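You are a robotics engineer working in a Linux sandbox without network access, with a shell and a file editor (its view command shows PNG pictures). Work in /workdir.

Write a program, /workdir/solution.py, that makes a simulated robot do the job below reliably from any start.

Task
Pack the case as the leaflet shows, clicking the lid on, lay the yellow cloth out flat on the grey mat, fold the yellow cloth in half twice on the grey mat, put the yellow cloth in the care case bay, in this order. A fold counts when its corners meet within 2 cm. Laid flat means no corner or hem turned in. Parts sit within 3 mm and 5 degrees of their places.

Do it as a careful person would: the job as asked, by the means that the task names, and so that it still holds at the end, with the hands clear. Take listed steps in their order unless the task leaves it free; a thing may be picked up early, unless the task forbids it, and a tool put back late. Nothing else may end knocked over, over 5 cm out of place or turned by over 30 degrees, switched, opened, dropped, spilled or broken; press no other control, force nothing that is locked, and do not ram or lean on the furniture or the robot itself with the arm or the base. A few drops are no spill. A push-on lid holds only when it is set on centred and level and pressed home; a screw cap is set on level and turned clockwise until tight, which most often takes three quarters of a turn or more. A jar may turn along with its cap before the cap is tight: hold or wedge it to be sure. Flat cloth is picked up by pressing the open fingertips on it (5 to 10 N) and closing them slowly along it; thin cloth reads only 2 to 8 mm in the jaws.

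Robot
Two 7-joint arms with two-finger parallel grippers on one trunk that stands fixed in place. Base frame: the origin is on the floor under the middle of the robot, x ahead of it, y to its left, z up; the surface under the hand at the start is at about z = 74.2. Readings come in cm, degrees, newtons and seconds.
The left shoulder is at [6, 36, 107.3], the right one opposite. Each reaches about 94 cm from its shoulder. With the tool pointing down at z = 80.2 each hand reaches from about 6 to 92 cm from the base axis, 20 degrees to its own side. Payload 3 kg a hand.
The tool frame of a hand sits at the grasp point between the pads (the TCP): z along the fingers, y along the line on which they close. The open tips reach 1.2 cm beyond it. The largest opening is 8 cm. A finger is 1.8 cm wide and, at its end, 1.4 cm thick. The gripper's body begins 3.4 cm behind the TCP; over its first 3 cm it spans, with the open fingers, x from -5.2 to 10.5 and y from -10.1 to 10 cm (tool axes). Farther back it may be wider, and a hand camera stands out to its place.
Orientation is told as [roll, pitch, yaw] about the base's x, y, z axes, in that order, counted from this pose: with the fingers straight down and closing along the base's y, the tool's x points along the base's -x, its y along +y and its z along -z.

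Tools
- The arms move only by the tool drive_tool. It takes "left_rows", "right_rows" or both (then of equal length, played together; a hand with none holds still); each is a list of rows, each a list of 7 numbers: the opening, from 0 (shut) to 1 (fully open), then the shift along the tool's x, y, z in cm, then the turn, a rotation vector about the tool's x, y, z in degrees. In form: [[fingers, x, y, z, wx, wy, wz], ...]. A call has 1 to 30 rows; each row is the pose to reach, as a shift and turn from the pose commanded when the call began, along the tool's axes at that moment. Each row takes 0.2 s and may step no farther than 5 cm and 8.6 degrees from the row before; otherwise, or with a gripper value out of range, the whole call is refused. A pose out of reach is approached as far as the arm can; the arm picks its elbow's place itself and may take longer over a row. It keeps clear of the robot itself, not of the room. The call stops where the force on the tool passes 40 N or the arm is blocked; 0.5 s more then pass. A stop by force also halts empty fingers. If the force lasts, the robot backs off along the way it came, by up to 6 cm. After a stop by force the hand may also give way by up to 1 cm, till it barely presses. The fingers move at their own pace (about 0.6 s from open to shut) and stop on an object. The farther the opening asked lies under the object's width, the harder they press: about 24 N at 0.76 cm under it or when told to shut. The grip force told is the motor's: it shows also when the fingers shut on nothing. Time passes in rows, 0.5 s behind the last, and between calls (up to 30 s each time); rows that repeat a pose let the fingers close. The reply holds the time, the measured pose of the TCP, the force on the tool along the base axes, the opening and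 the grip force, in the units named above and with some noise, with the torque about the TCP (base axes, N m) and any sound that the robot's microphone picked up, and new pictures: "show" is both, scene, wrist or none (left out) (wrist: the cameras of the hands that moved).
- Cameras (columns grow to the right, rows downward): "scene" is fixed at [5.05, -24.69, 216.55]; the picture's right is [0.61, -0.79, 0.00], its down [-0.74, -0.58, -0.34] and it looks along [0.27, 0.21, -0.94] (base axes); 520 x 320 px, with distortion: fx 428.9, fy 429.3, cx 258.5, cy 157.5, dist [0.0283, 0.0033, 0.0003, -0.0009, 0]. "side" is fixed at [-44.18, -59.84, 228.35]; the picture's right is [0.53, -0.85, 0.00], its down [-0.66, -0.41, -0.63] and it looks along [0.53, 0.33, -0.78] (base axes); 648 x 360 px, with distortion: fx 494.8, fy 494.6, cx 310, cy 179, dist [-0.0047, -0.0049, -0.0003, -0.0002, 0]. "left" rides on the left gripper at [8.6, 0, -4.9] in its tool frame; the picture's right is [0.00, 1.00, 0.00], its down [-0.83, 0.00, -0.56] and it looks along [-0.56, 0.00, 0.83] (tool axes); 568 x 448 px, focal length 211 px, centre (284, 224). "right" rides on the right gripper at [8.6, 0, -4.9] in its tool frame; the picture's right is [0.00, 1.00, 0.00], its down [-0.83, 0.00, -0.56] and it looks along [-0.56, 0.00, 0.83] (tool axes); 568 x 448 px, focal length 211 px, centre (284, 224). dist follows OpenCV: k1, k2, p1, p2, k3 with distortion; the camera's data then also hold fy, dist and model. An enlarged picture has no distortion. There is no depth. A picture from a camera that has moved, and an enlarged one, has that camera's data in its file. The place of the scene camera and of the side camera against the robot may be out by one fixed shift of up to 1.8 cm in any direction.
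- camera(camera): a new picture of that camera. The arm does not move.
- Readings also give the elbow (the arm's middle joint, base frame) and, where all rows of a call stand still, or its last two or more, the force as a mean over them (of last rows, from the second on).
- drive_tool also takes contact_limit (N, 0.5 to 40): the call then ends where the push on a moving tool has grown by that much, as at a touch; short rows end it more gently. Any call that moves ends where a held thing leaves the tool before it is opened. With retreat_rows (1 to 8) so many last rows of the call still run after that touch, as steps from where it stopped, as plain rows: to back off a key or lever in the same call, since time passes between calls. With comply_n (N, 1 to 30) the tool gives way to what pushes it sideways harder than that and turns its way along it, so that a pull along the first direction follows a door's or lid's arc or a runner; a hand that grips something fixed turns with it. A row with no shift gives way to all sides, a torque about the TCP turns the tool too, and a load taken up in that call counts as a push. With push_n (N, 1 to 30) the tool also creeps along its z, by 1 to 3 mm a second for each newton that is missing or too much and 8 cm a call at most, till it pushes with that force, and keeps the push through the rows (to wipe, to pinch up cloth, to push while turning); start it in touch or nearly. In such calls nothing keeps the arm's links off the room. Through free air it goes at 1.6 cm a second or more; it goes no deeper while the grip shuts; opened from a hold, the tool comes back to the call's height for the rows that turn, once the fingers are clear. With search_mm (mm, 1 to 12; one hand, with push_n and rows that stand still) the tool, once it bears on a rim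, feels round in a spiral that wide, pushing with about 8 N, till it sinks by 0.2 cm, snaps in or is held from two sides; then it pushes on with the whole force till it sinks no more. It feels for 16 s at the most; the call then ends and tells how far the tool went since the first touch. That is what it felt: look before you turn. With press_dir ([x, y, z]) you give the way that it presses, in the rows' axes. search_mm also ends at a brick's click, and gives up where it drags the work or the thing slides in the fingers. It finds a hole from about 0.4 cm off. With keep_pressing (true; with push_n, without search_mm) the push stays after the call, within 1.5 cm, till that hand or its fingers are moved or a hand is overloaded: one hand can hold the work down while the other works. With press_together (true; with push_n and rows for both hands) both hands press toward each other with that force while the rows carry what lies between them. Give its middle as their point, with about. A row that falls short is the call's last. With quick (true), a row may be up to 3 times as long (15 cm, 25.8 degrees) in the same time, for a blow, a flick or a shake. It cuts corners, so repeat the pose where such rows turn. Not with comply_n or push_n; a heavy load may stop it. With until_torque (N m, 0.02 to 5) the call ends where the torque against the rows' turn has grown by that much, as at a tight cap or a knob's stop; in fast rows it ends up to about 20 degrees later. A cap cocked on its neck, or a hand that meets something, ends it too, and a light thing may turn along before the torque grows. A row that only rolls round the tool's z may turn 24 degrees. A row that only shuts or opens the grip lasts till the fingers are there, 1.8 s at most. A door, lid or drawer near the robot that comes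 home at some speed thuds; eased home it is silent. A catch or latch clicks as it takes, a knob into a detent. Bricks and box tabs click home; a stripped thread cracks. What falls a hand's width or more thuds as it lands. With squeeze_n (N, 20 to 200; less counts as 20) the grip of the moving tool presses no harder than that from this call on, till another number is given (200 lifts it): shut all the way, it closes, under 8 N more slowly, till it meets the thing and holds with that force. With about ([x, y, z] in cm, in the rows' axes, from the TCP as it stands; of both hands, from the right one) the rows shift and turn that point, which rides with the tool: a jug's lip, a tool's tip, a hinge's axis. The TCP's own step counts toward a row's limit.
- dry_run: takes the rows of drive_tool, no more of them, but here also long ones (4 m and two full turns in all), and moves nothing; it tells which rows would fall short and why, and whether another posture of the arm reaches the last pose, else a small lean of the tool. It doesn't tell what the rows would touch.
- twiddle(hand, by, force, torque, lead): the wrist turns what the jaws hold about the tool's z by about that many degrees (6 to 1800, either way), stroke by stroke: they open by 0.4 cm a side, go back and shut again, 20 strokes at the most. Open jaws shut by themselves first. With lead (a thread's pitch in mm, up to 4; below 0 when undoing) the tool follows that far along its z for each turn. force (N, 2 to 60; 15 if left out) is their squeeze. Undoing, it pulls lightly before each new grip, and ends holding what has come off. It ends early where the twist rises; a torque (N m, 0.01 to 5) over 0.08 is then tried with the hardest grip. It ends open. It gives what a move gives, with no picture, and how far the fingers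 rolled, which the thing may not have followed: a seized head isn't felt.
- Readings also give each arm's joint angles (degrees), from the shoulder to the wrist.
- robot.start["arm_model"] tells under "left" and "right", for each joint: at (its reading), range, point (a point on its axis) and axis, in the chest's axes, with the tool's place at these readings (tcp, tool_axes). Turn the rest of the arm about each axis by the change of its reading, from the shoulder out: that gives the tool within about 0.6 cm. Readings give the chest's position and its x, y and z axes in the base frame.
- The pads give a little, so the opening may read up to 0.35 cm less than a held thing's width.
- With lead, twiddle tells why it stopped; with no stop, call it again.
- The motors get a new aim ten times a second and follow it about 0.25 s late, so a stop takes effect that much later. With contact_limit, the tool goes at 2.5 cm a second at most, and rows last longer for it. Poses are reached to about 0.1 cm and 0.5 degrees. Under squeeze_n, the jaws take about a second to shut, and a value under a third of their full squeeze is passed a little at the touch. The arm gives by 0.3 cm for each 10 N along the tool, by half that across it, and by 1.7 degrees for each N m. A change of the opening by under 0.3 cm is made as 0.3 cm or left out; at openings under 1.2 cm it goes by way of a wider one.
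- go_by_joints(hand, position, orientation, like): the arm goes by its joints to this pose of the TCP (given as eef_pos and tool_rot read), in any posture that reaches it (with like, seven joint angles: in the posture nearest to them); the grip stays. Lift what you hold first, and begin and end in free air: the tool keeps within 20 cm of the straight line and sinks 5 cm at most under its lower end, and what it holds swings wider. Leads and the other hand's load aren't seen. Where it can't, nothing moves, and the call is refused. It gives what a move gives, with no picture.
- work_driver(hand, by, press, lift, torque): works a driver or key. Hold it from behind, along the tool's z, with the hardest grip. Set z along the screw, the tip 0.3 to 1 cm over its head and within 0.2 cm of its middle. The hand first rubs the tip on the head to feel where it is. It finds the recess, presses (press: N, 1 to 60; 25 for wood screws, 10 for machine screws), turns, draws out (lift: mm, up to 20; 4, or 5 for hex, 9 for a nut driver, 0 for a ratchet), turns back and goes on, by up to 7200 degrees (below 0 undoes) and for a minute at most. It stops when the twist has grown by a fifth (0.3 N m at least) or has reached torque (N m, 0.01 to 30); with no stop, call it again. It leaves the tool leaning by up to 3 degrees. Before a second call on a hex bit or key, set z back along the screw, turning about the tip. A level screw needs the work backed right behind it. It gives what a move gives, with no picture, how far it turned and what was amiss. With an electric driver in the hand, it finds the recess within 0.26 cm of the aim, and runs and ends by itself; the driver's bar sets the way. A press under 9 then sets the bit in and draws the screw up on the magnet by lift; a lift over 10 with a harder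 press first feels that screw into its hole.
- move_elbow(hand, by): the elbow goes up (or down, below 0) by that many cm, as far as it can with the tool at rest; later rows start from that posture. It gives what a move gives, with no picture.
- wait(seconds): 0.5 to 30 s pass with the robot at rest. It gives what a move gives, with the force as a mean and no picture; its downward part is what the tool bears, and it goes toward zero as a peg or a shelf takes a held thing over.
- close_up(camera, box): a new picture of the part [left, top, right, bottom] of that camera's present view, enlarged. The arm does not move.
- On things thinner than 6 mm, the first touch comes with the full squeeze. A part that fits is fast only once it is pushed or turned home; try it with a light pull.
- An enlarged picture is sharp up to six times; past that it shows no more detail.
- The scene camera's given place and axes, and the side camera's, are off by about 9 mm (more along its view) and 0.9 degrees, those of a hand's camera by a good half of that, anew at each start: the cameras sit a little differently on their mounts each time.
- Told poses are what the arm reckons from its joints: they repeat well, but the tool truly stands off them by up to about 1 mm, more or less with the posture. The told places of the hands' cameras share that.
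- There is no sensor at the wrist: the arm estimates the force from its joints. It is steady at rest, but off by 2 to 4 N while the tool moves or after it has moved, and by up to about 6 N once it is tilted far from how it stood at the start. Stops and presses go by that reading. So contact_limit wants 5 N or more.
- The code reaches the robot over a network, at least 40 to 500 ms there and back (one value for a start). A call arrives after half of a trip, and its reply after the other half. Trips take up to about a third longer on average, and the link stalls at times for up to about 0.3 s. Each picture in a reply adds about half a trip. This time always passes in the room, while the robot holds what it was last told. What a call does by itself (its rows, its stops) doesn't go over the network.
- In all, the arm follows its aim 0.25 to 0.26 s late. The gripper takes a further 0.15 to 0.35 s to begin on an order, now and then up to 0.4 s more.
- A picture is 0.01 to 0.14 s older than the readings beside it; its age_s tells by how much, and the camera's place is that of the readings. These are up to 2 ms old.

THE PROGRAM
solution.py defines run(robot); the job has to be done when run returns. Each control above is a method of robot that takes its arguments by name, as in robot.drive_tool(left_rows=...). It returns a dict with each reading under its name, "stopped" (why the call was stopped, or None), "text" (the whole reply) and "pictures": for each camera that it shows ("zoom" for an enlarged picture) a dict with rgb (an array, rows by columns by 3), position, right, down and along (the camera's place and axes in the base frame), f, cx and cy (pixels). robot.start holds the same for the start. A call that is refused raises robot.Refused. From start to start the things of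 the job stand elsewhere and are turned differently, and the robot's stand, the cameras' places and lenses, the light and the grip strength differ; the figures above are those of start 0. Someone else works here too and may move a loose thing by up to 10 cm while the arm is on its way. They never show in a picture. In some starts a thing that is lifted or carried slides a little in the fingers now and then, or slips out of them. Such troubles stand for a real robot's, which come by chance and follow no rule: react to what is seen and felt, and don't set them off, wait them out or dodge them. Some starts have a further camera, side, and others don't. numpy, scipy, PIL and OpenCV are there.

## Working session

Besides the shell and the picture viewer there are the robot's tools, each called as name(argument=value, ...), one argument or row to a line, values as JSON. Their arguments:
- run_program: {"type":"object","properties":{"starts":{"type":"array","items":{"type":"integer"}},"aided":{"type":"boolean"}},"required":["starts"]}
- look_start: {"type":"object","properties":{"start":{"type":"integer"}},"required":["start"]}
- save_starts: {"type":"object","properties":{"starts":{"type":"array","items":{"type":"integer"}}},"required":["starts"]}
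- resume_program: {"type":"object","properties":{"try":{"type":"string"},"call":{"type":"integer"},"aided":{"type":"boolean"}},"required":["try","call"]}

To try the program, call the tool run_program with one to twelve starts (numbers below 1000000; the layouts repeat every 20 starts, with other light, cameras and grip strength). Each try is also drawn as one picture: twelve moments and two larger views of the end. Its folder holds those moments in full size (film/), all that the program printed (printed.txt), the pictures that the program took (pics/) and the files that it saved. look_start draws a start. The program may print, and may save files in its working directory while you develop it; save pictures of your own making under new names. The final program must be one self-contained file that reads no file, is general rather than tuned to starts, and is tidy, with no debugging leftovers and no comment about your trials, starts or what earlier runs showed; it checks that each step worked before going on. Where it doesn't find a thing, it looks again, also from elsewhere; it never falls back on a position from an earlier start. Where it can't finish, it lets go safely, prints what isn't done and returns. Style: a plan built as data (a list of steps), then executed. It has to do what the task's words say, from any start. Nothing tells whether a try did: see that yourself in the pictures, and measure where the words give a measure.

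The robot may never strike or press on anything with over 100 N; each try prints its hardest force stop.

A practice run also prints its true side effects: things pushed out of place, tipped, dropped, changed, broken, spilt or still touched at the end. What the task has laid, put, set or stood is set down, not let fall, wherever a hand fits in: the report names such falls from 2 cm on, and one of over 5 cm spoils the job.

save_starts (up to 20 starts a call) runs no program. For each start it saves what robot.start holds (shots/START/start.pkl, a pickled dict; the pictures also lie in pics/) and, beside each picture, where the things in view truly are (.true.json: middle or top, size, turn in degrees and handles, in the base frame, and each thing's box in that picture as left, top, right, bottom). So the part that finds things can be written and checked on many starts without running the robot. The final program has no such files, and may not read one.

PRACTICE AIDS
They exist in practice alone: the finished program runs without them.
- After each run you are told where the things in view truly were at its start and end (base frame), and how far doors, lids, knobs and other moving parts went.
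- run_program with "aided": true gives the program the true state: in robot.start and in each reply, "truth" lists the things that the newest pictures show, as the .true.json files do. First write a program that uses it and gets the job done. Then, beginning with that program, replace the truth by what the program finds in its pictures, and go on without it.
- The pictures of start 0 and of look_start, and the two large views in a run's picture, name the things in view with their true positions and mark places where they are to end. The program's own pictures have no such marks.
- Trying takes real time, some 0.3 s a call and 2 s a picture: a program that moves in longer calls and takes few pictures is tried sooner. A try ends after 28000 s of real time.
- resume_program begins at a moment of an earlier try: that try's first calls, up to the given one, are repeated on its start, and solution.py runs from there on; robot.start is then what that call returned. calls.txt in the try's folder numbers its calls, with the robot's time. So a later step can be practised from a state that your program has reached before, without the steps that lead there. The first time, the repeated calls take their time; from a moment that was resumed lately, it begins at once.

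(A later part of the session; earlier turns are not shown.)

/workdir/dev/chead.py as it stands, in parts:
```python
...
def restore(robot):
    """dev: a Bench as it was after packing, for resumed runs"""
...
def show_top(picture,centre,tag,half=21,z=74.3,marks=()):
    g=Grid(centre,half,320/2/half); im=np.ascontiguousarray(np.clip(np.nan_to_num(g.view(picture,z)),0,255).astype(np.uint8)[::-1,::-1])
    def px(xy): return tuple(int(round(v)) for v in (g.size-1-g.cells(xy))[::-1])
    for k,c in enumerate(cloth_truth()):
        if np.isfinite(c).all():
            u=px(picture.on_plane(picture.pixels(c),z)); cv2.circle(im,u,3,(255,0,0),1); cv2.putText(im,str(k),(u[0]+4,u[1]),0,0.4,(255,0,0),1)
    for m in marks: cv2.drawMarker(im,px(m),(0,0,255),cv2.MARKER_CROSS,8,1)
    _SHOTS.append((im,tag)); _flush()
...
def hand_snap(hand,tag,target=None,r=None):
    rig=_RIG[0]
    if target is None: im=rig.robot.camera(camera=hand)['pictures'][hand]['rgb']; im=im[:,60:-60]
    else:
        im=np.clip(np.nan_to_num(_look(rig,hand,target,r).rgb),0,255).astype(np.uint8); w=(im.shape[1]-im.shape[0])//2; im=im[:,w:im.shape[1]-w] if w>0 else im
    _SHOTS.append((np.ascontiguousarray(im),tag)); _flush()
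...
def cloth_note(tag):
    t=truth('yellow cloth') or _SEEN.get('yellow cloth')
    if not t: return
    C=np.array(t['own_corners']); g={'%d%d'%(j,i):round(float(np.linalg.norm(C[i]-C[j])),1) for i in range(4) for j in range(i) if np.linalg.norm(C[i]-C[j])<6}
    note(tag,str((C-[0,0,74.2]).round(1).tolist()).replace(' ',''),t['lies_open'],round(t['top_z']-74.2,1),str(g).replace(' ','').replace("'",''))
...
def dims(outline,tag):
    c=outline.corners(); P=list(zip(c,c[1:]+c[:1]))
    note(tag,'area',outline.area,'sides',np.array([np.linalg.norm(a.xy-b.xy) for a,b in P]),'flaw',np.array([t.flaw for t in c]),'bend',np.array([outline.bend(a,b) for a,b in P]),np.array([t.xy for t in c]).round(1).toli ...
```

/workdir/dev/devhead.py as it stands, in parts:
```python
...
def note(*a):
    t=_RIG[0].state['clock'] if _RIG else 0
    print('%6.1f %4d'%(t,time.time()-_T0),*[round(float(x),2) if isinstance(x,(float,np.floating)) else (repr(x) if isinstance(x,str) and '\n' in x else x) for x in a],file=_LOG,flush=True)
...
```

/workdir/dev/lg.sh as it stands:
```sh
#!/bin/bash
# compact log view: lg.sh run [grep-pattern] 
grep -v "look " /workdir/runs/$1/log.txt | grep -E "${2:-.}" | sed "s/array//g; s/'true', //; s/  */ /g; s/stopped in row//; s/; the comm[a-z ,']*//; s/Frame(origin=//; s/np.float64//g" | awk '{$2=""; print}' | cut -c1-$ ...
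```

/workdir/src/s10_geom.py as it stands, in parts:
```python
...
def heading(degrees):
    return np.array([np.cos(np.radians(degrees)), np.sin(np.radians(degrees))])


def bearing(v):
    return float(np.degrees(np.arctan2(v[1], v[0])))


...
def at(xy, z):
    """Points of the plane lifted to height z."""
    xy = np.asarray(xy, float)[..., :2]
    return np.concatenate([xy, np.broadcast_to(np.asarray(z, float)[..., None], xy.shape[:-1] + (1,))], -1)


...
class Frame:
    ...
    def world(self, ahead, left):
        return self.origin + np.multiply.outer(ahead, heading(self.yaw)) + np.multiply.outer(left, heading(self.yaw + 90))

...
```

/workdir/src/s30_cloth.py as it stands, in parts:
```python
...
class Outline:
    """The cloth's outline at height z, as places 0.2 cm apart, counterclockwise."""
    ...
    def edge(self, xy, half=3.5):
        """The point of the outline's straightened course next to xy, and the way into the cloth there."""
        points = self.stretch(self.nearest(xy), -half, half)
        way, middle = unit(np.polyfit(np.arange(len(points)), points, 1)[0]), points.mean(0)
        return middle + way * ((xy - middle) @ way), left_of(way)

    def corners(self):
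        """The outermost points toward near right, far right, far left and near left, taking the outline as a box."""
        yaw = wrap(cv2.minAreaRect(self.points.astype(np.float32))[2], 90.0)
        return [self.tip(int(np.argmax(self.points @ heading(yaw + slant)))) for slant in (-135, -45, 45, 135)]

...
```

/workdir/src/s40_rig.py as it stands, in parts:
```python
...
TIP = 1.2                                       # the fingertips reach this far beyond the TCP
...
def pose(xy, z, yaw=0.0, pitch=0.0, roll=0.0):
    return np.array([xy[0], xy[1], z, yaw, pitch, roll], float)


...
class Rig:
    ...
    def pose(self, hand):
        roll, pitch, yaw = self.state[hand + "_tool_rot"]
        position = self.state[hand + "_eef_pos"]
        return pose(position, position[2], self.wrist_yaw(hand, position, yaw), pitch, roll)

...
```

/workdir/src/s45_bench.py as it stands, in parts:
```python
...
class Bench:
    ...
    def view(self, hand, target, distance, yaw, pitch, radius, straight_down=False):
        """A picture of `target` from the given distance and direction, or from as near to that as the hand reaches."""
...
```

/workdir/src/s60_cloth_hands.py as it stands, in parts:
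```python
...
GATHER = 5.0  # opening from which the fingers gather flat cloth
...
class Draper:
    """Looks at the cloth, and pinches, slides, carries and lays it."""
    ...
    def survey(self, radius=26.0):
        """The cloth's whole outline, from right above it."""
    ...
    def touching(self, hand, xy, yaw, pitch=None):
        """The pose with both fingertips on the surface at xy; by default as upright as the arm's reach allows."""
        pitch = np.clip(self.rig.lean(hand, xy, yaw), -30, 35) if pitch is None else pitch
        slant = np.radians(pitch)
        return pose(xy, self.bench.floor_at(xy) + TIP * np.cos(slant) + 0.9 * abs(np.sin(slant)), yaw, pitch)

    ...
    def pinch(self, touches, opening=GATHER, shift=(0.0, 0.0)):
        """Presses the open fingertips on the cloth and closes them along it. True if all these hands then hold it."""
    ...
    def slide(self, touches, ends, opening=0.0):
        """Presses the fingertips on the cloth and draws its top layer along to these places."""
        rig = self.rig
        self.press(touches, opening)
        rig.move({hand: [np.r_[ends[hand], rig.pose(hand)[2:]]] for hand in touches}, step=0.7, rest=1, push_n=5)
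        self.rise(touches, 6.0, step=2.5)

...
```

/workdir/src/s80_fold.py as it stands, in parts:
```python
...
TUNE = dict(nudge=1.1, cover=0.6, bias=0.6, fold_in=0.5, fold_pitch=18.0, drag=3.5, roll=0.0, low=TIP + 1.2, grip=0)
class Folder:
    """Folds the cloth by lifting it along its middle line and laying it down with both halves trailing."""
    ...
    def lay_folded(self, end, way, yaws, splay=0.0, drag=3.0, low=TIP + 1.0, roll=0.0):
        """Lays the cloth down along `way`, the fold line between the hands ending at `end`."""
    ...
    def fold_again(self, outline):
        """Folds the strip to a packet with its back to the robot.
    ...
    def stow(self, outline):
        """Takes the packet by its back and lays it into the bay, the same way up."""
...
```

```bash
cd /workdir && cat src/s70_spread.py src/s80_fold.py; cat dev/chead.py dev/devhead.py dev/c1.py dev/mk.sh dev/show.sh
```

```text
# ---------------------------------------------------------------- the job: laying the cloth out flat

class Spreader:
    """Opens the cloth up and lays it out on the mat.

    Cloth that is drawn over the table trails its farthest corner, flat and alone. That gives one corner;
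    held there and somewhere across, it trails the next one. Held by these two, it is laid out and then smoothed.
    """

    def __init__(self, draper):
        self.draper, self.bench, self.rig = draper, draper.bench, draper.rig
        self.chance = np.random.default_rng(0)

    @property
    def middle(self):
        """Where the middle of the flat cloth belongs: on the mat, a little away from the case."""
        return self.bench.mat.world(0.0, 1.2)

    @property
    def open_ground(self):
        """A place beside the case and before the leaflet that both hands reach well."""
        x, y = self.bench.mat.origin
        return np.array([np.clip(50, x - 10, x + 4), np.clip(-2, y + 10, y + 20)])

    # judging

    def lies_flat(self, outline):
        """Whether the outline is a square on the mat, with whole corners and straight hems."""
        corners = outline.corners()
        pairs = list(zip(corners, corners[1:] + corners[:1]))
        sides = [np.linalg.norm(a.xy - b.xy) for a, b in pairs]
        bends = [outline.bend(a, b) for a, b in pairs]
        out = np.abs(self.bench.mat.local([corner.xy for corner in corners])).max()
        note("flat?", outline.area, np.array(sides), np.array([c.flaw for c in corners]), np.array(bends), out)
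        return (outline.whole and outline.area > 0.975 * CLOTH_SIDE ** 2 and min(sides) > CLOTH_SIDE - 0.8
                and max(corner.flaw for corner in corners) < 1 and max(bends) < 0.8 and out < MAT_SIDE / 2 - 0.3)

    def best_hem(self, outline):
        """The cleaner of the near and the far hem, as (flaw, its side, its corner for each hand)."""
        near_right, far_right, far_left, near_left = outline.corners()
        hems = []
        for way, right, left in ((-1, near_right, near_left), (1, far_right, far_left)):
            across = left.xy - right.xy
            flaw = max(right.flaw, left.flaw, (CLOTH_SIDE - np.linalg.norm(across)) / 2.5, abs(bearing(across) - 90) / 30)
            hems.append((flaw, way, {"left": left, "right": right}))
        return min(hems, key=lambda hem: hem[0])

    # steps

    def take_anywhere(self, outline):
        """Pinches the cloth some way from a tip, so that its other corners will hang apart. Gives the hand, or None."""
        spots = []
        for tip in outline.tips() or outline.corners():
            for way in (-7.0, 7.0):
                index = outline.nearest(tip.xy)
                edge, inward = outline.edge(outline.stretch(index, way, way)[0], 2.5)
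                spots.append((min(tip.flaw, 3) + abs(np.linalg.norm(edge - tip.xy) - 7), edge + 1.8 * inward, bearing(inward)))
        spots += [(6.0, outline.centre, yaw) for yaw in (0.0, 90.0)]
        choices = [(flaw + self.chance.uniform(0, 1.5) + 10 * (hand == "right"), hand, xy, self.rig.wrist_yaw(hand, xy, yaw, 180))
                   for flaw, xy, yaw in spots for hand in HANDS]
        for _, hand, xy, yaw in sorted(choices, key=lambda choice: choice[0]):
            if self.draper.can_touch(hand, xy, yaw):
                return hand if self.draper.pinch({hand: self.draper.touching(hand, xy, yaw)}, GATHER + 1) else None
        raise Trouble("the cloth lies out of reach")

    def trail_out(self, hand):
        """Hangs the cloth from one hand and lays it along the open ground, toward the left."""
        draper = self.draper
        end = self.open_ground + [0, 24 if hand == "left" else 20]
        yaw = -60 * SIDE[hand]
        self.bench.give_room(hand, end)
        start = self.rig.pose(hand)
        draper.last_seen = start[:2]
        if not draper.carry({hand: draper.aloft(hand, start[:2], max(start[2] - self.bench.mat_top, 32), start[3])}):
            return False
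        draper.last_seen = self.open_ground + [0, 6]
        return (draper.drape(lambda short, height: {hand: draper.aloft(hand, end - [0, short], height, yaw)}, 41, 5, 4.0)
                and draper.carry({hand: draper.aloft(hand, end - [0, 3.5], 3.0, yaw)}))

    def take_trailing_corner(self, hand, way, expected, yaw):
        """Pinches the corner that reaches farthest along `way`, while the other hand keeps its hold."""
        draper, rig = self.draper, self.rig
        for inset in (2.4, 3.6, 2.8):
            for _ in range(2):
                outline = draper.outline_from(hand, expected, 27, 17, yaw)
                tip = outline.tip(int(np.argmax(outline.points @ way)))
                close, expected = np.linalg.norm(tip.xy - expected) < 8, tip.xy
                if close:
                    break
            outward = bearing(way) + np.clip(wrap(bearing(-tip.inward) - bearing(way)), -50, 50)
            xy, grip_yaw = tip.xy - inset * heading(outward), outward - 90 * SIDE[hand]
            note("trailing", hand, tip.xy, outward, tip.angle, tip.crooked, true_corner(tip.xy), np.linalg.norm(xy - rig.pose(OTHER[hand])[:2]))
            if np.linalg.norm(xy - rig.pose(OTHER[hand])[:2]) < 21 or not draper.can_touch(hand, xy, grip_yaw):
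                return False
            if draper.pinch({hand: draper.touching(hand, xy, grip_yaw)}):
                return True
            if not self.bench.holding:
                return False
        return False

    def lay(self, end, way, span, length, drag):
        """Hangs the cloth between both hands and lays it down along x, the hands ending on either side of `end`."""
        draper, rig = self.draper, self.rig

        def station(short, height):
            return {hand: draper.aloft(hand, end + [-way * short, SIDE[hand] * span / 2], height, -45 * way * SIDE[hand])
                    for hand in HANDS}

        draper.last_seen = end - [way * length / 2, 0]
        middle, across = (rig.pose("left") + rig.pose("right"))[:2] / 2, unit((rig.pose("left") - rig.pose("right"))[:2])
        lifted = {hand: draper.aloft(hand, middle + SIDE[hand] * span / 2 * across, 18, rig.pose(hand)[3]) for hand in HANDS}
        return draper.carry(lifted) and draper.drape(station, length, drag)

    def lay_out(self, way, span):
        """Lays the cloth, held by two neighbouring corners, out on the mat."""
        return self.lay(self.middle + [12.0 if way > 0 else -13.5, 0], way, span, CLOTH_SIDE - 2.0, 3.5)

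    def open_up(self, outline):
        """From any heap to the cloth lying roughly open on the mat. False if a step fails."""
        draper, rig = self.draper, self.rig
        ground = self.open_ground
        if self.take_anywhere(outline) != "left" or not self.trail_out("left"):
            return False
        if not self.take_trailing_corner("right", heading(-90), ground - [0, 10], 30):
            return False
        span = np.linalg.norm((rig.pose("left") - rig.pose("right"))[:2]) - 1.0
        end = np.array([max(self.bench.mat.origin[0] - 17, 33), ground[1]])
        if not self.lay(end, -1, span, 28.0, 3.0):
            return False
        draper.release(["left"])
        if not draper.carry({"right": draper.aloft("right", rig.pose("right")[:2] + [2.0, 1.0], 2.5, rig.pose("right")[3])}):
            return False
        return self.take_trailing_corner("left", heading(0), end + [22, -1], -45) and self.lay_out(1, 23.0)

    def lay_again(self, way, corners):
        """Takes the cloth by the corners of one hem and lays it out once more."""
        spots = {hand: (tip.xy + 2.4 * tip.inward, self.rig.wrist_yaw(hand, tip.xy, bearing(-tip.inward) - 90 * SIDE[hand]))
                 for hand, tip in corners.items()}
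        span = np.linalg.norm(spots["left"][0] - spots["right"][0]) - 0.5
        return (all(self.draper.can_touch(hand, *spot) for hand, spot in spots.items())
                and self.draper.pinch({hand: self.draper.touching(hand, *spot) for hand, spot in spots.items()})
                and self.lay_out(way, span))

    def smooth(self, way, corners, beyond):
        """Draws the corners of one hem apart, and to `beyond` past their places. The opposite hem unrolls behind."""
        inset = 1.9
        ends = {hand: self.middle + (CLOTH_SIDE / 2 - inset) * np.array([way, SIDE[hand]]) + [way * beyond, 0.3 * SIDE[hand]]
                for hand in HANDS}
        starts = {hand: tip.xy - inset * np.array([way, SIDE[hand]]) for hand, tip in corners.items()}
        for hand in HANDS:
            ends[hand][0] = way * max(way * ends[hand][0], way * starts[hand][0] + 1.0)
        pitch = {hand: max((self.rig.lean(hand, xy[hand], 0.0) for xy in (starts, ends)), key=abs) for hand in HANDS}
        self.draper.slide({hand: self.draper.touching(hand, starts[hand], 0.0, pitch[hand]) for hand in HANDS}, ends)
        self.draper.last_seen = self.middle

    def put_down(self):
        """After a step that failed: lays down what is still held, and lets go."""
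        draper = self.draper
        if len(self.bench.holding) == 1 and self.rig.pose(*self.bench.holding)[2] > self.bench.table + 6 or self.bench.holding == {"right"}:
            self.trail_out(*self.bench.holding)
        draper.release()

    def spread(self):
        """Lays the cloth out flat on the mat, and gives its outline."""
        draper = self.draper
        smoothed = laid_again = 0
        for _ in range(24):
            outline = draper.survey()
            cloth_note("spread")
            if self.lies_flat(outline) and smoothed:
                return outline
            flaw, way, corners = self.best_hem(outline)
            share = outline.area / CLOTH_SIDE ** 2
            placed = np.abs(outline.centre - self.middle).max() < 7
            note("   hem", flaw, way, share, smoothed, laid_again)
            if share > 0.88 and flaw < 1.5 and placed and smoothed < 4:
                if smoothed % 2:
                    way = -last_way
                    near_right, far_right, far_left, near_left = outline.corners()
                    corners = {"left": far_left, "right": far_right} if way > 0 else {"left": near_left, "right": near_right}
                self.smooth(way, corners, 0.0 if smoothed % 2 else 2.5)
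                smoothed, last_way = smoothed + 1, way
                continue
            smoothed = 0
            if share > 0.62 and flaw < 1.2 and laid_again < 2:
                laid_again += 1
                done = self.lay_again(way, corners)
            else:
                laid_again = 0
                done = self.open_up(outline)
            if not done:
                note("step failed")
                self.put_down()
            draper.release()
        raise Trouble("the cloth could not be laid out flat")

# ---------------------------------------------------------------- the job: folding and stowing the cloth

TUNE = dict(nudge=1.1, cover=0.6, bias=0.6, fold_in=0.5, fold_pitch=18.0, drag=3.5, roll=0.0, low=TIP + 1.2, grip=0)


class Folder:
    """Folds the cloth by lifting it along its middle line and laying it down with both halves trailing."""

    def __init__(self, draper):
        self.draper, self.bench, self.rig = draper, draper.bench, draper.rig

    def lay_folded(self, end, way, yaws, splay=0.0, drag=3.0, low=TIP + 1.0, roll=0.0):
        """Lays the cloth down along `way`, the fold line between the hands ending at `end`."""
        draper, rig = self.draper, self.rig
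        apart = (rig.pose("left") - rig.pose("right"))[:2]
        offset = left_of(way) * np.sign(apart @ left_of(way)) * np.linalg.norm(apart) / 2

        def station(short, height):
            return {hand: tilted(draper.aloft(hand, end - short * way + SIDE[hand] * offset, height, yaws[hand], splay),
                                 left_of(way), roll * (short < 5)) for hand in HANDS}

        draper.last_seen = end - way * CLOTH_SIDE / 4
        if not (draper.carry(station(CLOTH_SIDE / 3, 10.0)) and draper.drape(station, CLOTH_SIDE / 2, drag, low)):
            return False
        cloth_note("   laid")
        draper.release()
        return True

    def fold_once(self, outline):
        """Folds the flat cloth to a strip that runs along x, open to the left."""
        draper = self.draper
        near_right, far_right, far_left, near_left = (corner.xy for corner in outline.corners())
        touches = {}
        for hand, ends in (("left", near_right + near_left), ("right", far_right + far_left)):
            edge, inward = outline.edge(ends / 2)
            touches[hand] = draper.touching(hand, edge + 1.3 * inward, wrap(bearing(inward), 180))
        return draper.pinch(touches) and self.lay_folded(self.bench.mat.world(0.0, -4.5), heading(-90), {"left": 0, "right": 0})

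    def fold_again(self, outline):
        """Folds the strip to a packet with its back to the robot.

        Fingertips drag only the layer that they touch, so the upper hem is first slid off the lower one.
        """
        draper = self.draper
        near_right, far_right, far_left, near_left = (corner.xy for corner in outline.corners())
        hem, inward = outline.edge((near_left + far_left) / 2 + [TUNE["bias"], 0])
        back, across = outline.edge((near_right + far_right) / 2 + [TUNE["bias"], 0])
        start = hem + (1.0 - 0.9) * inward
        draper.slide({"left": draper.touching("left", start, bearing(inward))}, {"left": start + TUNE["nudge"] * inward}, GATHER)
        cloth_note("   nudged")
        slant = np.radians(TUNE["fold_pitch"])
        touches = {"left": draper.touching("left", hem + (TUNE["cover"] - 0.9) * inward, bearing(inward), 0.0),
                   "right": draper.touching("right", back + (TUNE["fold_in"] + 0.9 * np.cos(slant) - TIP * np.sin(slant)) * across,
                                            bearing(across), TUNE["fold_pitch"])}
        return draper.pinch(touches) and self.lay_folded(self.bench.mat.world(-6.0, 1.2), heading(180), {"left": -90, "right": 90},
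                                                         15.0, TUNE["drag"], TUNE["low"], TUNE["roll"])

    def stow(self, outline):
        """Takes the packet by its back and lays it into the bay, the same way up."""
        draper, bench = self.draper, self.bench
        near_right, _, _, near_left = (corner.xy for corner in outline.corners())
        back, inward = outline.edge((near_right + near_left) / 2)
        yaw = bearing(inward) + 90
        if not draper.pinch({"right": draper.touching("right", back + 1.6 * inward, yaw)}, 5.5, inward / 2):
            return False
        end = bench.case.world(-CASE_LENGTH / 2 + 4.4, 0.0)

        def station(short, height):
            return {"right": draper.aloft("right", end + short * heading(bench.case.yaw), height + 0.4, bench.case.yaw + 90)}

        start = self.rig.pose("right")
        draper.last_seen = bench.case.world(-4.0, 0.0)
        run = CLOTH_SIDE / 2 - 1.2
        if not draper.carry({"right": draper.aloft("right", start[:2] + 7 * inward, 10.0, yaw)},
                            {"right": draper.aloft("right", start[:2] + 7 * inward, 21.0, yaw)}, station(run, 21.0)):
            return False
        if not draper.drape(station, CLOTH_SIDE / 2 - 0.5, 1.5):
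            return False
        cloth_note("   laid")
        draper.release(opening=3.0)
        return True

import glob
def restore(robot):
    """dev: a Bench as it was after packing, for resumed runs"""
    bench=Bench(robot); rig=bench.rig
    t=robot.camera(camera='scene')['truth']; T={x['name']:x for x in t}
    key=np.array(T['yellow cloth']['centre'][:2]); m=np.array((T['grey mat'].get('top') or T['grey mat']['centre'])[:2])
    best=None
    for f in glob.glob('/workdir/runs/0*/bench.pkl'):
        d=pickle.load(open(f,'rb')); run=f.split('/')[-2]
        if TRY and run!=TRY: continue
        e=np.linalg.norm(d['mat']['origin']-m)
        if best is None or e<best[0]: best=(e,d,run)
    d=best[1]; bench.table=d['table']; bench.mat=Frame(**d['mat']); bench.case=Frame(**d['case']); rig.mount=d['mount']; rig.grey=d['grey']
    bench.packed=list(PARTS); bench.feet={p:bench.seat(p) for p in PARTS}
    for h in HANDS: rig.opening[h]=0. if rig.state[h+'_grasp_force']>5 else rig.width(h)
    bench.holding={h for h in HANDS if rig.opening[h]==0 and rig.width(h)>.08}
    note('restored',best[2],bench.mat); return bench
def cloth_truth(tag=None):
    t=truth('yellow cloth') or _SEEN.get('yellow cloth')
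    if not t: return np.full((4,3),np.nan)
    if tag: note(tag,np.array(t['own_corners']).tolist(),'open',t['lies_open'],'top',t['top_z'])
    return np.array(t['own_corners'])
_SHOTS=[]
def _flush():
    n=len(_SHOTS); cols=4; S=320; M=np.zeros((-(-n//cols)*S,cols*S,3),np.uint8)
    for k,(im,tag) in enumerate(_SHOTS):
        im=cv2.resize(im,(S,S),interpolation=cv2.INTER_AREA); cv2.putText(im,'%d %s'%(k,tag),(3,14),0,0.5,(0,255,255),1); M[k//cols*S:k//cols*S+S,k%cols*S:k%cols*S+S]=im
    cv2.imwrite('shots.png',M[:,:,::-1])
def show_top(picture,centre,tag,half=21,z=74.3,marks=()):
    g=Grid(centre,half,320/2/half); im=np.ascontiguousarray(np.clip(np.nan_to_num(g.view(picture,z)),0,255).astype(np.uint8)[::-1,::-1])
    def px(xy): return tuple(int(round(v)) for v in (g.size-1-g.cells(xy))[::-1])
    for k,c in enumerate(cloth_truth()):
        if np.isfinite(c).all():
            u=px(picture.on_plane(picture.pixels(c),z)); cv2.circle(im,u,3,(255,0,0),1); cv2.putText(im,str(k),(u[0]+4,u[1]),0,0.4,(255,0,0),1)
    for m in marks: cv2.drawMarker(im,px(m),(0,0,255),cv2.MARKER_CROSS,8,1)
    _SHOTS.append((im,tag)); _flush()
def snap(tag,target=None,r=20,cam='scene'):
    """dev: enlarged view of a fixed camera"""
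    rig=_RIG[0]; robot=rig.robot
    if cam not in _CAM: _CAM[cam]=robot.camera(camera=cam)['pictures'][cam]
    p=_CAM[cam]; target=np.array(target if target is not None else (truth('yellow cloth') or _SEEN['yellow cloth'])['centre'],float)
    d=target-np.array(p['position']); z=d@p['along']; u=np.array([p['cx']+p['f']*(d@p['right'])/z,p['cy']+p['f']*(d@p['down'])/z]); k=r*p['f']/z
    H,W=p['rgb'].shape[:2]; u=np.clip(u,k,np.array([W,H])-k)
    o=robot.close_up(camera=cam,box=[int(u[0]-k),int(u[1]-k),int(u[0]+k),int(u[1]+k)])
    _SHOTS.append((np.ascontiguousarray(o['pictures']['zoom']['rgb']),tag)); _flush()
_CAM={}
def hand_snap(hand,tag,target=None,r=None):
    rig=_RIG[0]
    if target is None: im=rig.robot.camera(camera=hand)['pictures'][hand]['rgb']; im=im[:,60:-60]
    else:
        im=np.clip(np.nan_to_num(_look(rig,hand,target,r).rgb),0,255).astype(np.uint8); w=(im.shape[1]-im.shape[0])//2; im=im[:,w:im.shape[1]-w] if w>0 else im
    _SHOTS.append((np.ascontiguousarray(im),tag)); _flush()
TRY=None
Picture.hide_=Picture.hide
def raw_snap(hand,*a,**k):
    Picture.hide=lambda *a:None
    try: _hs(hand,*a,**k)
    finally: Picture.hide=Picture.hide_
_hs=hand_snap; hand_snap=raw_snap
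def variant():
    import os
    f='/workdir/dev/variant'; k=int(open(f).read()) if os.path.exists(f) else 0
    open(f,'w').write(str(k+1)); return k
def lean_place(dr,h,xy,z,yaw,tilt=None):
    p=dr.place(h,xy,z,yaw)
    return p if tilt is None else tilted(pose(xy,z,yaw),np.array(tilt,float))
def touch2(dr,P,extra=0.):
    rig=dr.rig; T=dr.bench.mat_top; top=T+12
    lift={h:TIP*np.cos(np.radians(np.hypot(*P[h][4:])))+.9*abs(np.sin(np.radians(np.hypot(*P[h][4:]))))*.6 for h in P}
    r=through(rig,{h:raised(rig.pose(h),max(top,rig.pose(h)[2])) for h in P},{h:raised(P[h],top) for h in P},{h:raised(P[h],T+lift[h]+2) for h in P},{h:raised(P[h],T+lift[h]+.45+extra) for h in P},step=4,rest=1)
    rig.play({h:[rig.pose(h)]*5 for h in P},push_n=4); return r,{h:(round(float(rig.pose(h)[2]-T-lift[h]),2),round(rig.force(h)[2])) for h in P}
def pinch2(dr,spots,opening=5.,push=8,rate=1.5,lift=1.0,tag='',shift=None):
    """spots: hand -> (xy, yaw[, tilt]); both at once"""
    bench,rig=dr.bench,dr.rig; T=bench.mat_top
    for h in spots: rig.opening[h]=opening
    P={h:lean_place(dr,h,m[0],T+TIP,*m[1:]) for h,m in spots.items()}
    r,z=touch2(dr,P)
    if tag:
        for h in P: hand_snap(h,h+' touch',rig.pose(h)[:3]-[0,0,1],4.5)
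    O=[*np.linspace(opening,0,2+int(rate*opening)),0,0,0,0]
    for h in P: rig.opening[h]=0
    def row(h,o):
        s=np.zeros(3) if not shift else at(shift[h],0.)@attitude(*rig.pose(h)[3:])*(1-o/opening)
        return [float(o)/8,*s.tolist(),0.,0.,0.]
    rig.state=rig.robot.drive_tool(**{h+'_rows':[row(h,o) for o in O] for h in P},push_n=push); w=[rig.width(h) for h in P]; st=rig.state['stopped']
    rig.play({h:[rig.pose(h)]*2 for h in P})
    rig.move({h:[raised(rig.pose(h),rig.pose(h)[2]+lift)] for h in P},step=1,rest=2)
    note('pinch2',tag,r,z,st,w,'->',[rig.width(h) for h in P]); return all(rig.width(h)>.09 for h in P)
def shifted(dr,base,d,z,keep=False):
    return {h:(np.r_[p[:2]+d,z,p[3:]] if keep else dr.place(h,p[:2]+d,z,p[3])) for h,p in base.items()}
def nudge(dr,h,xy,yaw,d,opening=5.,tilt=None,push=5,tag=''):
    rig=dr.rig; T=dr.bench.mat_top; rig.opening[h]=opening
    r,z=touch2(dr,{h:lean_place(dr,h,xy,T+TIP,yaw,tilt)})
    p=rig.pose(h); r=rig.go(h,np.r_[p[:2]+d,p[2:]],step=.5,rest=1,push_n=push)
    rig.go(h,raised(rig.pose(h),T+6),step=2.,rest=1); note('nudge',z,r); return gaps('nudged '+tag)
def cloth_note(tag):
    t=truth('yellow cloth') or _SEEN.get('yellow cloth')
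    if not t: return
    C=np.array(t['own_corners']); g={'%d%d'%(j,i):round(float(np.linalg.norm(C[i]-C[j])),1) for i in range(4) for j in range(i) if np.linalg.norm(C[i]-C[j])<6}
    note(tag,str((C-[0,0,74.2]).round(1).tolist()).replace(' ',''),t['lies_open'],round(t['top_z']-74.2,1),str(g).replace(' ','').replace("'",''))
def true_corner(xy):
    C=cloth_truth(); d=np.linalg.norm(C[:,:2]-xy,axis=1); return 'true %d %.1f'%(np.argmin(d),d.min()) if np.isfinite(d).all() else ''
def shown(picture,outline):
    ext=np.abs(outline.points-outline.centre).max()
    show_top(picture,outline.centre,'%d'%_RIG[0].state['clock'],11 if ext<10 else 21 if ext<19 else 26,marks=[t.xy for t in outline.tips()])
def dims(outline,tag):
    c=outline.corners(); P=list(zip(c,c[1:]+c[:1]))
    note(tag,'area',outline.area,'sides',np.array([np.linalg.norm(a.xy-b.xy) for a,b in P]),'flaw',np.array([t.flaw for t in c]),'bend',np.array([outline.bend(a,b) for a,b in P]),np.array([t.xy for t in c]).round(1).tolist()); cloth_note(tag)
import pickle, time
_T0=time.time(); _LOG=open('log.txt','w'); _RIG=[]
np.set_printoptions(precision=2,suppress=True,linewidth=200)
def note(*a):
    t=_RIG[0].state['clock'] if _RIG else 0
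    print('%6.1f %4d'%(t,time.time()-_T0),*[round(float(x),2) if isinstance(x,(float,np.floating)) else (repr(x) if isinstance(x,str) and '\n' in x else x) for x in a],file=_LOG,flush=True)
_look=Rig.look; _N=[0]
def _keep(self,hand,*a,**k):
    p=_look(self,hand,*a,**k); _N[0]+=1
    q=Picture.__new__(Picture); q.__dict__.update(p.__dict__); d=dict(q.__dict__); d['rgb']=d['rgb'].astype(np.float16)
    d.update(hand=hand,pose=self.pose(hand),width=self.width(hand),clock=self.state['clock'],truth=self.state.get('truth'))
    pickle.dump(d,open('look%03d.pkl'%_N[0],'wb')); note('   look',_N[0],hand)
    return p
Rig.look=_keep
_init=Rig.__init__
def _i(self,robot):
    if 'arm_model' not in robot.start: robot.start['arm_model']={h:{'point':[0,np.array([6,36*SIDE[h],0])]} for h in HANDS}
    _init(self,robot); _RIG[:]=[self]
Rig.__init__=_i
def truth(name):
    for t in _RIG[0].state.get('truth') or []:
        if t['name']==name: return t
_SEEN={}
def where(name):
    t=truth(name) or _SEEN.get(name)
    if not t: return np.full(3,np.nan)
    return np.array(t.get('centre') or t.get('top'),float)
def inhand(hand,part):
    r=_RIG[0]; p=r.pose(hand); tool=attitude(*p[3:]); t=truth(part.name)
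    if not t: return None
    return 'true',(where(part.name)-p[:3])@tool-[0,0,part.grip-part.height/2],{k:v for k,v in t.items() if k in('tilt',)}
_play=Rig.play
def _p(self,tracks,**o):
    r=_play(self,tracks,**o)
    for t in self.state.get('truth') or []: _SEEN[t['name']]=t
    for l in self.state['text'].split('\n'):
        if l.startswith('heard'): note('   ',l,[k for k in self.state if 'hear' in k or 'sound' in k])
    if r and 'changed by as much' not in r: note('    STOP',r[:110],self.state.get(r))
    return r
Rig.play=_p
TRY='009_start0'
def run(robot):
    bench=restore(robot); dr=Draper(bench); f=Folder(dr); dr.last_seen=bench.mat.origin
    o=dr.survey(); Spreader(dr).lies_flat(o)
    if not f.fold_once(o): return
    o=dr.survey(20); dims(o,'strip')
    if not f.fold_again(o): return
    o=dr.survey(14); dims(o,'packet')
    if not f.stow(o): return
    o=dr.survey(14); dims(o,'stowed')
#!/bin/bash
# development build: sources + logging + an experiment's run()
cd /workdir; cat src/s[0-8]*.py dev/devhead.py dev/chead.py $1 > solution.py; python3 -m py_compile solution.py; date
#!/bin/bash
# newest run's log, and its shots as v/s.png
cd /workdir; R=$(ls runs | tail -1); echo $R; dev/lg.sh $R "${1:-.}" ${2:-200}; tail -1 runs/$R/calls.txt; cp runs/$R/shots.png v/s.png 2>/dev/null; date +%H:%M
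```

```bash
cd /workdir && cat runs/036_start0/log.txt | cut -c1-260; tail -32 runs/036_start0/calls.txt | cut -c1-200; cp runs/036_start0/shots.png v/s.png; cat dev/x_pack.py; sed -n 1,80p src/s50_pack.py
```

```text
 460.9    1 restored 009_start0 Frame(origin=array([50.92, -3.45]), yaw=0.0)
 462.5    3    look 1 right
 462.5    4 flat? 854.58 [29.43 28.63 28.9  29.2 ] [0.4  0.26 0.38 0.62] [0.18 0.25 0.55 0.13] 15.67
 474.0   28 press ('l', array([37.07, -3.19,  0.  ,  0.  ]), array([ 0.05, -0.04,  0.17]), np.float64(3.0)) ('r', array([63.63, -2.1 ,  0.34,  0.  ]), array([ 0.09, -0.01,  0.14]), np.float64(2.9))
 482.2   52 pinch [('left', 0.22), ('right', 0.22)]
 482.2   52    pinched [[35.8,-16.0,0.7],[65.4,-14.4,0.8],[64.9,10.8,0.1],[35.4,9.1,0.1]] 0.86 2.5 {}
 488.1   70    hung [[35.9,5.7,4.1],[65.3,6.5,4.2],[65.9,8.3,3.9],[36.7,7.3,4.2]] 0.07 18.8 {12:1.9,03:1.8}
 488.1   70     [(0.22, array([ 0.6,  0. , -1.3])), (0.22, array([ 0.7,  0.7, -0.1]))]
 494.7   90    laid [[36.1,4.7,0.1],[65.4,4.6,0.1],[65.9,5.1,0.2],[36.4,4.5,0.2]] 0.5 2.7 {12:0.7,03:0.4}
 504.4  102    look 2 right
 504.4  103 strip area 440.17 sides [29.69 14.51 29.41 14.1 ] flaw [0.22 0.25 0.25 0.59] bend [0.25 0.18 0.54 0.18] [[36.3, -9.7], [66.0, -9.6], [65.7, 4.9], [36.3, 4.4]]
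 504.4  103 strip [[36.1,4.7,0.1],[65.4,4.6,0.1],[65.9,5.1,0.2],[36.4,4.5,0.3]] 0.53 1.2 {12:0.7,03:0.4}
 518.0  121 press ('l', array([ 51.56,   4.85, -89.82,   0.  ]), array([ 0.04, -0.03,  0.23]), np.float64(2.9))
 520.6  133    nudged [[36.1,4.7,0.1],[65.4,4.5,0.1],[65.8,4.8,0.1],[36.6,4.5,0.3]] 0.51 1.0 {12:0.5,03:0.6}
 526.8  144     STOP right hand out of reach, approached as far as the arm can row 2 (row 2: the arm would meet the other arm; short by 3.0 cm and 0.0 degrees)
 529.3  148     STOP right hand out of reach, approached as far as the arm can row 9 (row 9: the arm would meet the other arm; short by 0.7 cm and 0.0 degrees)
 531.0  150 press ('l', array([ 51.56,   5.25, -89.82,   0.  ]), array([-0.01, -0.06,  2.72]), np.float64(-0.8)) ('r', array([51.73, -8.77, 90.  , 18.  ]), array([-0.04, -2.19,  5.78]), np.float64(-1.1))
 537.9  162 pinch [('left', 0.0), ('right', 0.0)]
 537.9  162    pinched [[36.1,4.7,0.1],[65.4,4.5,0.1],[65.8,4.8,0.1],[36.6,4.5,0.3]] 0.51 1.0 {12:0.5,03:0.6}
 537.9  162 CLOTH LOST {'left', 'right'} [array([51.55,  5.26, 77.09]), array([ 51.72, -11.55,  80.49])]
231 471.4 s drive_tool
232 474.0 s drive_tool
233 477.7 s drive_tool
234 479.4 s drive_tool
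235 481.2 s drive_tool
236 482.2 s drive_tool
237 484.5 s drive_tool
238 486.8 s drive_tool
239 488.1 s drive_tool
240 490.0 s drive_tool
241 492.7 s drive_tool
242 494.7 s drive_tool
243 496.2 s drive_tool
244 497.8 s drive_tool
245 502.1 s drive_tool
246 504.4 s drive_tool
247 504.6 s close_up
248 508.8 s drive_tool
249 513.2 s drive_tool
250 514.8 s drive_tool
251 516.3 s drive_tool
252 518.0 s drive_tool
253 519.3 s drive_tool
254 520.6 s drive_tool
255 524.4 s drive_tool
256 526.8 s drive_tool
257 529.3 s drive_tool
258 531.0 s drive_tool
259 533.9 s drive_tool
260 535.5 s drive_tool
261 536.8 s drive_tool
262 537.9 s drive_tool
def run(robot):
    bench=Bench(robot); pk=Packer(bench)
    bench.get_bearings(); note('table',bench.table,bench.mat,bench.rig.mount)
    bench.locate_case(); pk.survey()
    try:
        for part in PARTS: pk.pack(part)
    except Trouble as e:
        note('TROUBLE',e); print('TROUBLE',e)
    bench.park('right'); bench.park('left')
    pickle.dump({k:v for k,v in bench.__dict__.items() if k in('table',)}|{'mat':bench.mat.__dict__,'case':bench.case.__dict__,'mount':bench.rig.mount,'grey':bench.rig.grey},open('bench.pkl','wb'))
# ---------------------------------------------------------------- the job: packing

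def gap_to_box(local, radius, xs, ys):
    """Distance on the level from a disc to a box."""
    out = np.maximum([xs[0] - local[0], ys[0] - local[1]], [local[0] - xs[1], local[1] - ys[1]])
    return np.linalg.norm(np.maximum(out, 0)) + min(out.max(), 0) - radius


def gaps_to(places, points):
    """For each place, the distance on the level to the nearest of these points."""
    places = np.asarray(places, float)[..., None, :2]
    return np.linalg.norm(places - np.asarray(points)[:, :2], axis=-1).min(-1, initial=99.0)


@dataclass
class Hold:
    """A part in a hand: the hand's pitch, how far the part hangs below the TCP, and how far it reaches out."""
    hand: str
    part: Part
    pitch: float
    depth: float
    radius: float
    width: float = 0.0

    def pose(self, base, yaw):
        """The pose of the hand that puts the part's underside there."""
        return pose(base, base[2] + self.depth, yaw, self.pitch)


class Packer:
    """Puts the parts into the case. The right hand serves the case; the left hands parts over by way of the mat."""

    def __init__(self, bench):
        self.bench, self.rig = bench, bench.rig
        self.mistaken = {part: [] for part in PARTS}  # places where a closer look did not find the part

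    # looking

    def survey(self, parts=PARTS, near=None):
        """Finds these parts, standing or lying. It looks around `near` first, then from more sides until all are seen."""
        bench = self.bench
        views = [(hand, bench.mat.world(ahead, left), yaw) for hand, ahead, left, yaw in (
            ("left", -4, 34, 0), ("left", -6, 30, -75), ("right", -6, -6, 40), ("right", -4, -28, 0),
            ("left", -10, 38, 40), ("left", 4, 30, -130), ("right", -4, -14, -30), ("right", -12, -2, 110))]
        if near is not None:
            hand = "left" if self.rig.stretch("right", near) > REACH - 14 else "right"
            views = [(hand, near, self.rig.easy_yaw(hand, near) + 45 * side) for side in (1, -1)] + views
        for part in parts:
            bench.feet.pop(part, None)
            bench.lying.pop(part, None)
        pictures = []
        for hand, target, yaw in views:
            pictures.append(bench.view(hand, at(target, bench.table), 38, yaw, 12, 25))
            if len(pictures) < 2:
                continue
            heap = cloth_places(pictures, bench.mat.world(0.0, 25.0), bench.table + 1.5)
            bench.heap = heap if len(heap) > 0.7 * len(bench.heap) else bench.heap
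            for part in sorted(set(parts) - set(bench.feet), key=(LID, TIN, BOTTLE, ROUGE, BRUSH).index):
                self.spot(part, pictures, *((near, 18) if near is not None and len(pictures) == 2
                                            else (bench.mat.world(-2.0, 5.0), 55)))
            if len(bench.feet) == len(PARTS):
                return
        raise Trouble("not found: " + ", ".join(part.name for part in PARTS if part not in bench.feet))

    def spot(self, part, pictures, centre, half):
        """Notes where the part is, if these pictures show it plainly."""
        bench = self.bench
        taken = [(foot, other.radius) for other, foot in bench.feet.items()] + [(xy, 0.5) for xy in self.mistaken[part]]
        xy, score = find_standing(part, pictures, centre, half, bench.table, taken)
        note("survey", part.name, xy, score)
        if part.bands and score < 0.6:
            grasp, yaw, lying = find_lying(part, pictures, centre, half, bench.table)
            note("   lying", grasp, yaw, lying)
            if lying > max(score, 0.34):
                xy, score, bench.lying[part] = grasp, lying, yaw
        if part in bench.lying or score > (0.58 if part is TIN and gaps_to(xy, bench.heap) < 1 and len(pictures) < 4 else 0.4):
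            bench.feet[part] = at(xy, bench.floor_at(xy, part.radius))

    def sight(self, hand, part, foot, reach=4.0):
        """The exact place of a part that stands within `reach` of `foot`, or None."""
```

View /workdir/v/s.png

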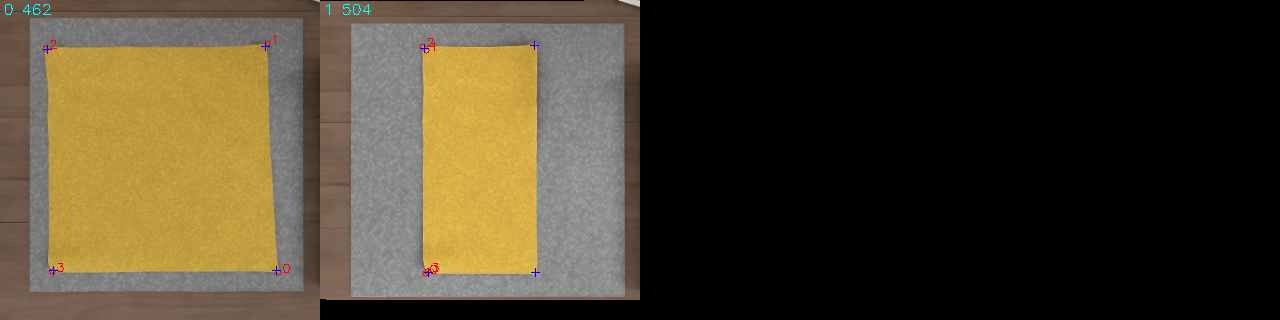

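View /workdir/start0/pics/000_side.png

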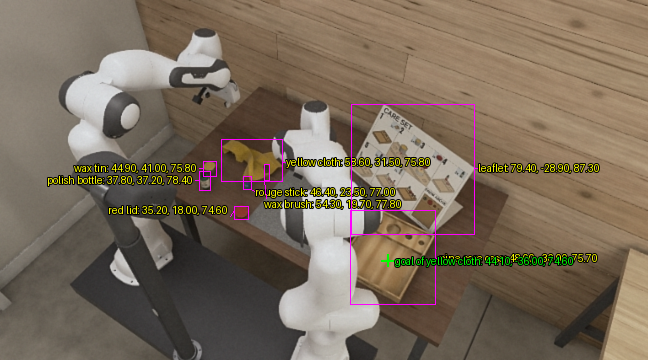

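```bash
cd /workdir && python3 - <<'E'
import re
p='src/s80_fold.py'; s=open(p).read()
s=s.replace('bearing(across), TUNE["fold_pitch"])}','bearing(across), -TUNE["fold_pitch"])}').replace('fold_pitch=18.0','fold_pitch=14.0')
open(p,'w').write(s)
E
cat > dev/c2.py <<'E'
TRY='009_start0'
def run(robot):
    bench=restore(robot); dr=Draper(bench); f=Folder(dr); dr.last_seen=bench.mat.origin
    o=dr.survey(20); dims(o,'strip')
    if not f.fold_again(o): return
    o=dr.survey(14); dims(o,'packet')
    if not f.stow(o): return
    o=dr.survey(14); dims(o,'stowed')
E
dev/mk.sh dev/c2.py
```

```text
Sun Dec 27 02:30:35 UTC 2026
```

resume_program(
  try="036_start0",
  call=247,
  aided=true,
)

```text
start 0: the program ran to its end; ended at 606 s after 49 calls; force stops 0; side effects: none; picture: runs/037_start0/film.png
truly, at the start (base frame, cm): polish bottle middle [37.8, 37.2, 78.4], turned -79.0 degrees; wax tin middle [44.9, 41.0, 75.8], turned 169.0 degrees; rouge stick middle [46.4, 23.5, 77.0], turned -100.0 degrees; wax brush middle [54.3, 19.7, 77.8], turned 28.0 degrees; red lid middle [35.2, 18.0, 74.6], turned -126.0 degrees; yellow cloth middle [58.6, 31.5, 75.8], its own corners [[55.6, 42.4, 74.1], [55.5, 33.3, 74.1], [69.1, 23.7, 74.1], [48.5, 27.6, 74.1]], 30% lying open; grey mat top [51.0, -3.5, 74.2], turned -90.0 degrees; care case bay top [44.1, -36.0, 74.6], turned -90.0 degrees; pine care case middle [48.0, -36.0, 75.7], turned -90.0 degrees; leaflet middle [79.4, -28.9, 87.3], turned -107.0 degrees
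truly, at the end (base frame, cm): polish bottle middle [58.0, -27.4, 78.9], turned -80.0 degrees; wax tin middle [58.1, -33.9, 76.4], turned -42.0 degrees; rouge stick middle [58.0, -40.1, 77.6], turned -100.0 degrees; wax brush middle [58.0, -44.9, 78.4], turned -22.0 degrees; red lid middle [58.1, -33.9, 77.9], turned -126.0 degrees; yellow cloth middle [43.8, -37.6, 75.9], its own corners [[50.9, -36.1, 74.7], [53.7, -37.1, 76.6], [47.2, -30.9, 77.7], [48.1, -31.2, 75.2]], 29% lying open; grey mat top [51.0, -3.5, 74.2], turned -90.0 degrees; care case bay top [44.1, -36.0, 74.6], turned -90.0 degrees; pine care case middle [48.0, -36.0, 75.7], turned -90.0 degrees; leaflet middle [79.4, -28.9, 87.3], turned -107.0 degrees
```

```bash
cd /workdir && dev/show.sh . 260
```

```text
037_start0
504.6  restored 009_start0 ([50.92, -3.45]), yaw=0.0)
506.1  strip area 438.66 sides [29.53 14.48 29.26 14.23] flaw [0.18 0.32 0.23 0.57] bend [0.18 0.18 0.47 0.2 ] [[36.4, -9.7], [65.9, -9.5], [65.6, 4.9], [36.3, 4.5]]
506.1  strip [[36.1,4.7,0.1],[65.4,4.6,0.1],[65.9,5.1,0.2],[36.4,4.5,0.3]] 0.53 1.2 {12:0.7,03:0.4}
519.5  press ('l', ([ 51.56, 4.87, -90.38, 0. ]), ([0.02, 0.02, 0.25]), (2.9))
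522.2  nudged [[36.1,4.7,0.1],[65.3,4.5,0.1],[65.8,4.8,0.2],[36.6,4.4,0.3]] 0.51 1.0 {12:0.6,03:0.6}
531.7  press ('l', ([ 51.56, 5.27, -90.38, 0. ]), ([ 0.02, -0.05, 0.2 ]), (4.2)) ('r', ([ 51.73, -8.62, 90. , -14. ]), ([ 0.04, -0.02, 0.14]), (3.7))
540.8  pinch [('left', 0.2), ('right', 0.18)]
540.8  pinched [[36.2,4.1,0.1],[65.4,3.7,0.1],[63.9,3.6,0.2],[38.9,5.0,0.2]] 0.44 3.4 {12:1.5,03:2.8}
546.5  hung [[56.1,-0.2,0.1],[63.0,-6.5,0.1],[63.2,2.8,4.7],[63.3,3.0,5.4]] 0.16 19.2 {23:0.7}
546.5  [(0.18, ([-0.4, 1.8, -1. ])), (0.2, ([ 1.1, -0.2, -1.4]))]
552.9  laid [[56.9,-0.6,0.1],[62.5,-7.5,0.1],[57.7,1.9,0.7],[53.8,4.8,0.8]] 0.31 3.3 {02:2.7,23:4.9}
564.5  packet area 271.73 sides [11.02 20.36 11.19 16.31] flaw [5.56 3.57 3.29 1.5 ] bend [2.02 5.8 0.27 1.61] [[47.4, -12.3], [58.1, -15.0], [53.6, 4.9], [42.6, 3.3]]
564.5  packet [[57.1,-0.6,0.1],[62.6,-7.5,0.1],[57.7,2.0,0.5],[53.8,4.8,0.8]] 0.33 3.5 {02:2.7,23:4.8}
573.2  press ('r', ([45.88, -4.46, 94.71, 0. ]), ([ 0.03, -0.04, 0.19]), (2.7))
580.8  pinch [('right', 0.22)]
580.8  pinched [[57.7,-0.8,0.1],[61.9,-7.1,0.1],[58.6,1.3,0.7],[53.6,5.2,0.8]] 0.29 4.8 {02:2.4}
592.2  hung [[51.4,-35.7,0.5],[56.1,-39.2,2.7],[53.0,-30.8,5.9],[50.0,-30.9,4.8]] 0.13 20.4 {23:3.2}
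592.2  [(0.2, ([ 0. , 0.2, -0.1]))]
598.6  laid [[50.9,-36.1,0.5],[53.6,-37.0,2.7],[46.6,-31.6,4.0],[47.5,-31.4,0.7]] 0.23 5.0 {01:3.6,03:5.8,23:3.4}
605.9  stowed area 244.53 sides [18.04 9.36 19.88 10.67] flaw [3.05 1.82 1.09 0.24] bend [2.27 0.64 2.45 0.62] [[34.0, -38.2], [50.4, -45.8], [54.2, -37.2], [36.6, -27.9]]
605.9  stowed [[50.9,-36.1,0.5],[53.7,-37.1,2.4],[47.2,-30.9,3.5],[48.1,-31.2,1.0]] 0.29 4.6 {01:3.5,03:5.7,23:2.7}
296 606.1 s close_up
02:38
```

View /workdir/v/s.png

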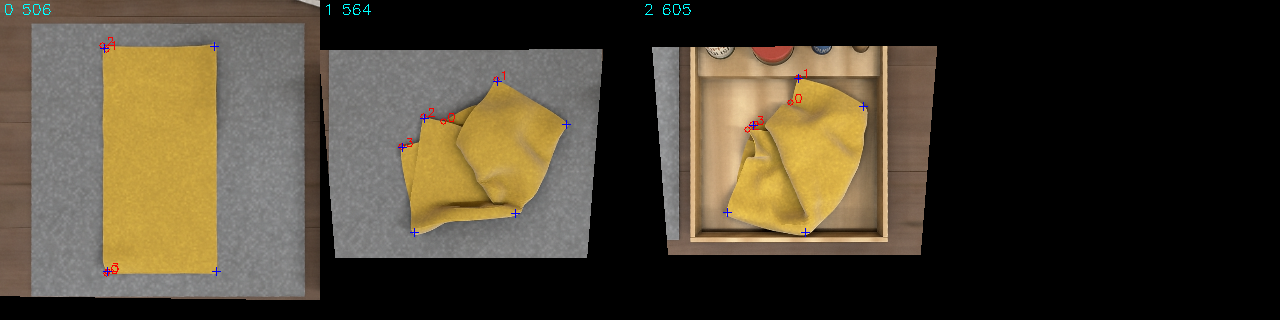

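```bash
cd /workdir && cat > dev/c2.py <<'E'
TRY='009_start0'
def hem_view(dr,hem,tag):
    b=dr.bench
    p=b.view('left',at(hem,b.mat_top),14,-90,10,8,straight_down=True); show_top(p,hem,tag,half=7,marks=[hem]); return p
def run(robot):
    bench=restore(robot); dr=Draper(bench); f=Folder(dr); dr.last_seen=bench.mat.origin; rig=bench.rig
    o=dr.survey(20); dims(o,'strip')
    nr,fr,fl,nl=(c.xy for c in o.corners())
    hem,inward=o.edge((nl+fl)/2+[.6,0]); back,across=o.edge((nr+fr)/2+[.6,0]); note(hem,back)
    hem_view(dr,hem,'before')
    start=hem+2.0*inward
    dr.slide({'left':dr.touching('left',start,bearing(inward))},{'left':start+1.6*inward},GATHER); cloth_note('nudged')
    p=hem_view(dr,hem,'nudged'); o2=Outline(p,hem,bench.mat_top+.1,9); h2,i2=o2.edge(hem); note('hem2',h2,i2)
    o=dr.survey(20); dims(o,'strip')
    s=np.radians(14)
    T={'left':dr.touching('left',h2+(.7-.9)*inward,bearing(inward),0.),'right':dr.touching('right',back+(.5+.9*np.cos(s)-TIP*np.sin(s))*across,bearing(across),-14)}
    ok=dr.pinch(T); hand_snap('left','pinched',rig.pose('left')[:3],7); hand_snap('right','pinched',rig.pose('right')[:3],7)
    if not ok: return
    if not f.lay_folded(bench.mat.world(-6.0, 1.2), heading(180), {"left": -90, "right": 90},15.0, TUNE["drag"], TUNE["low"], TUNE["roll"]): return
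    o=dr.survey(14); dims(o,'packet')
E
dev/mk.sh dev/c2.py
```

```text
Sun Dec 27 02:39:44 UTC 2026
```

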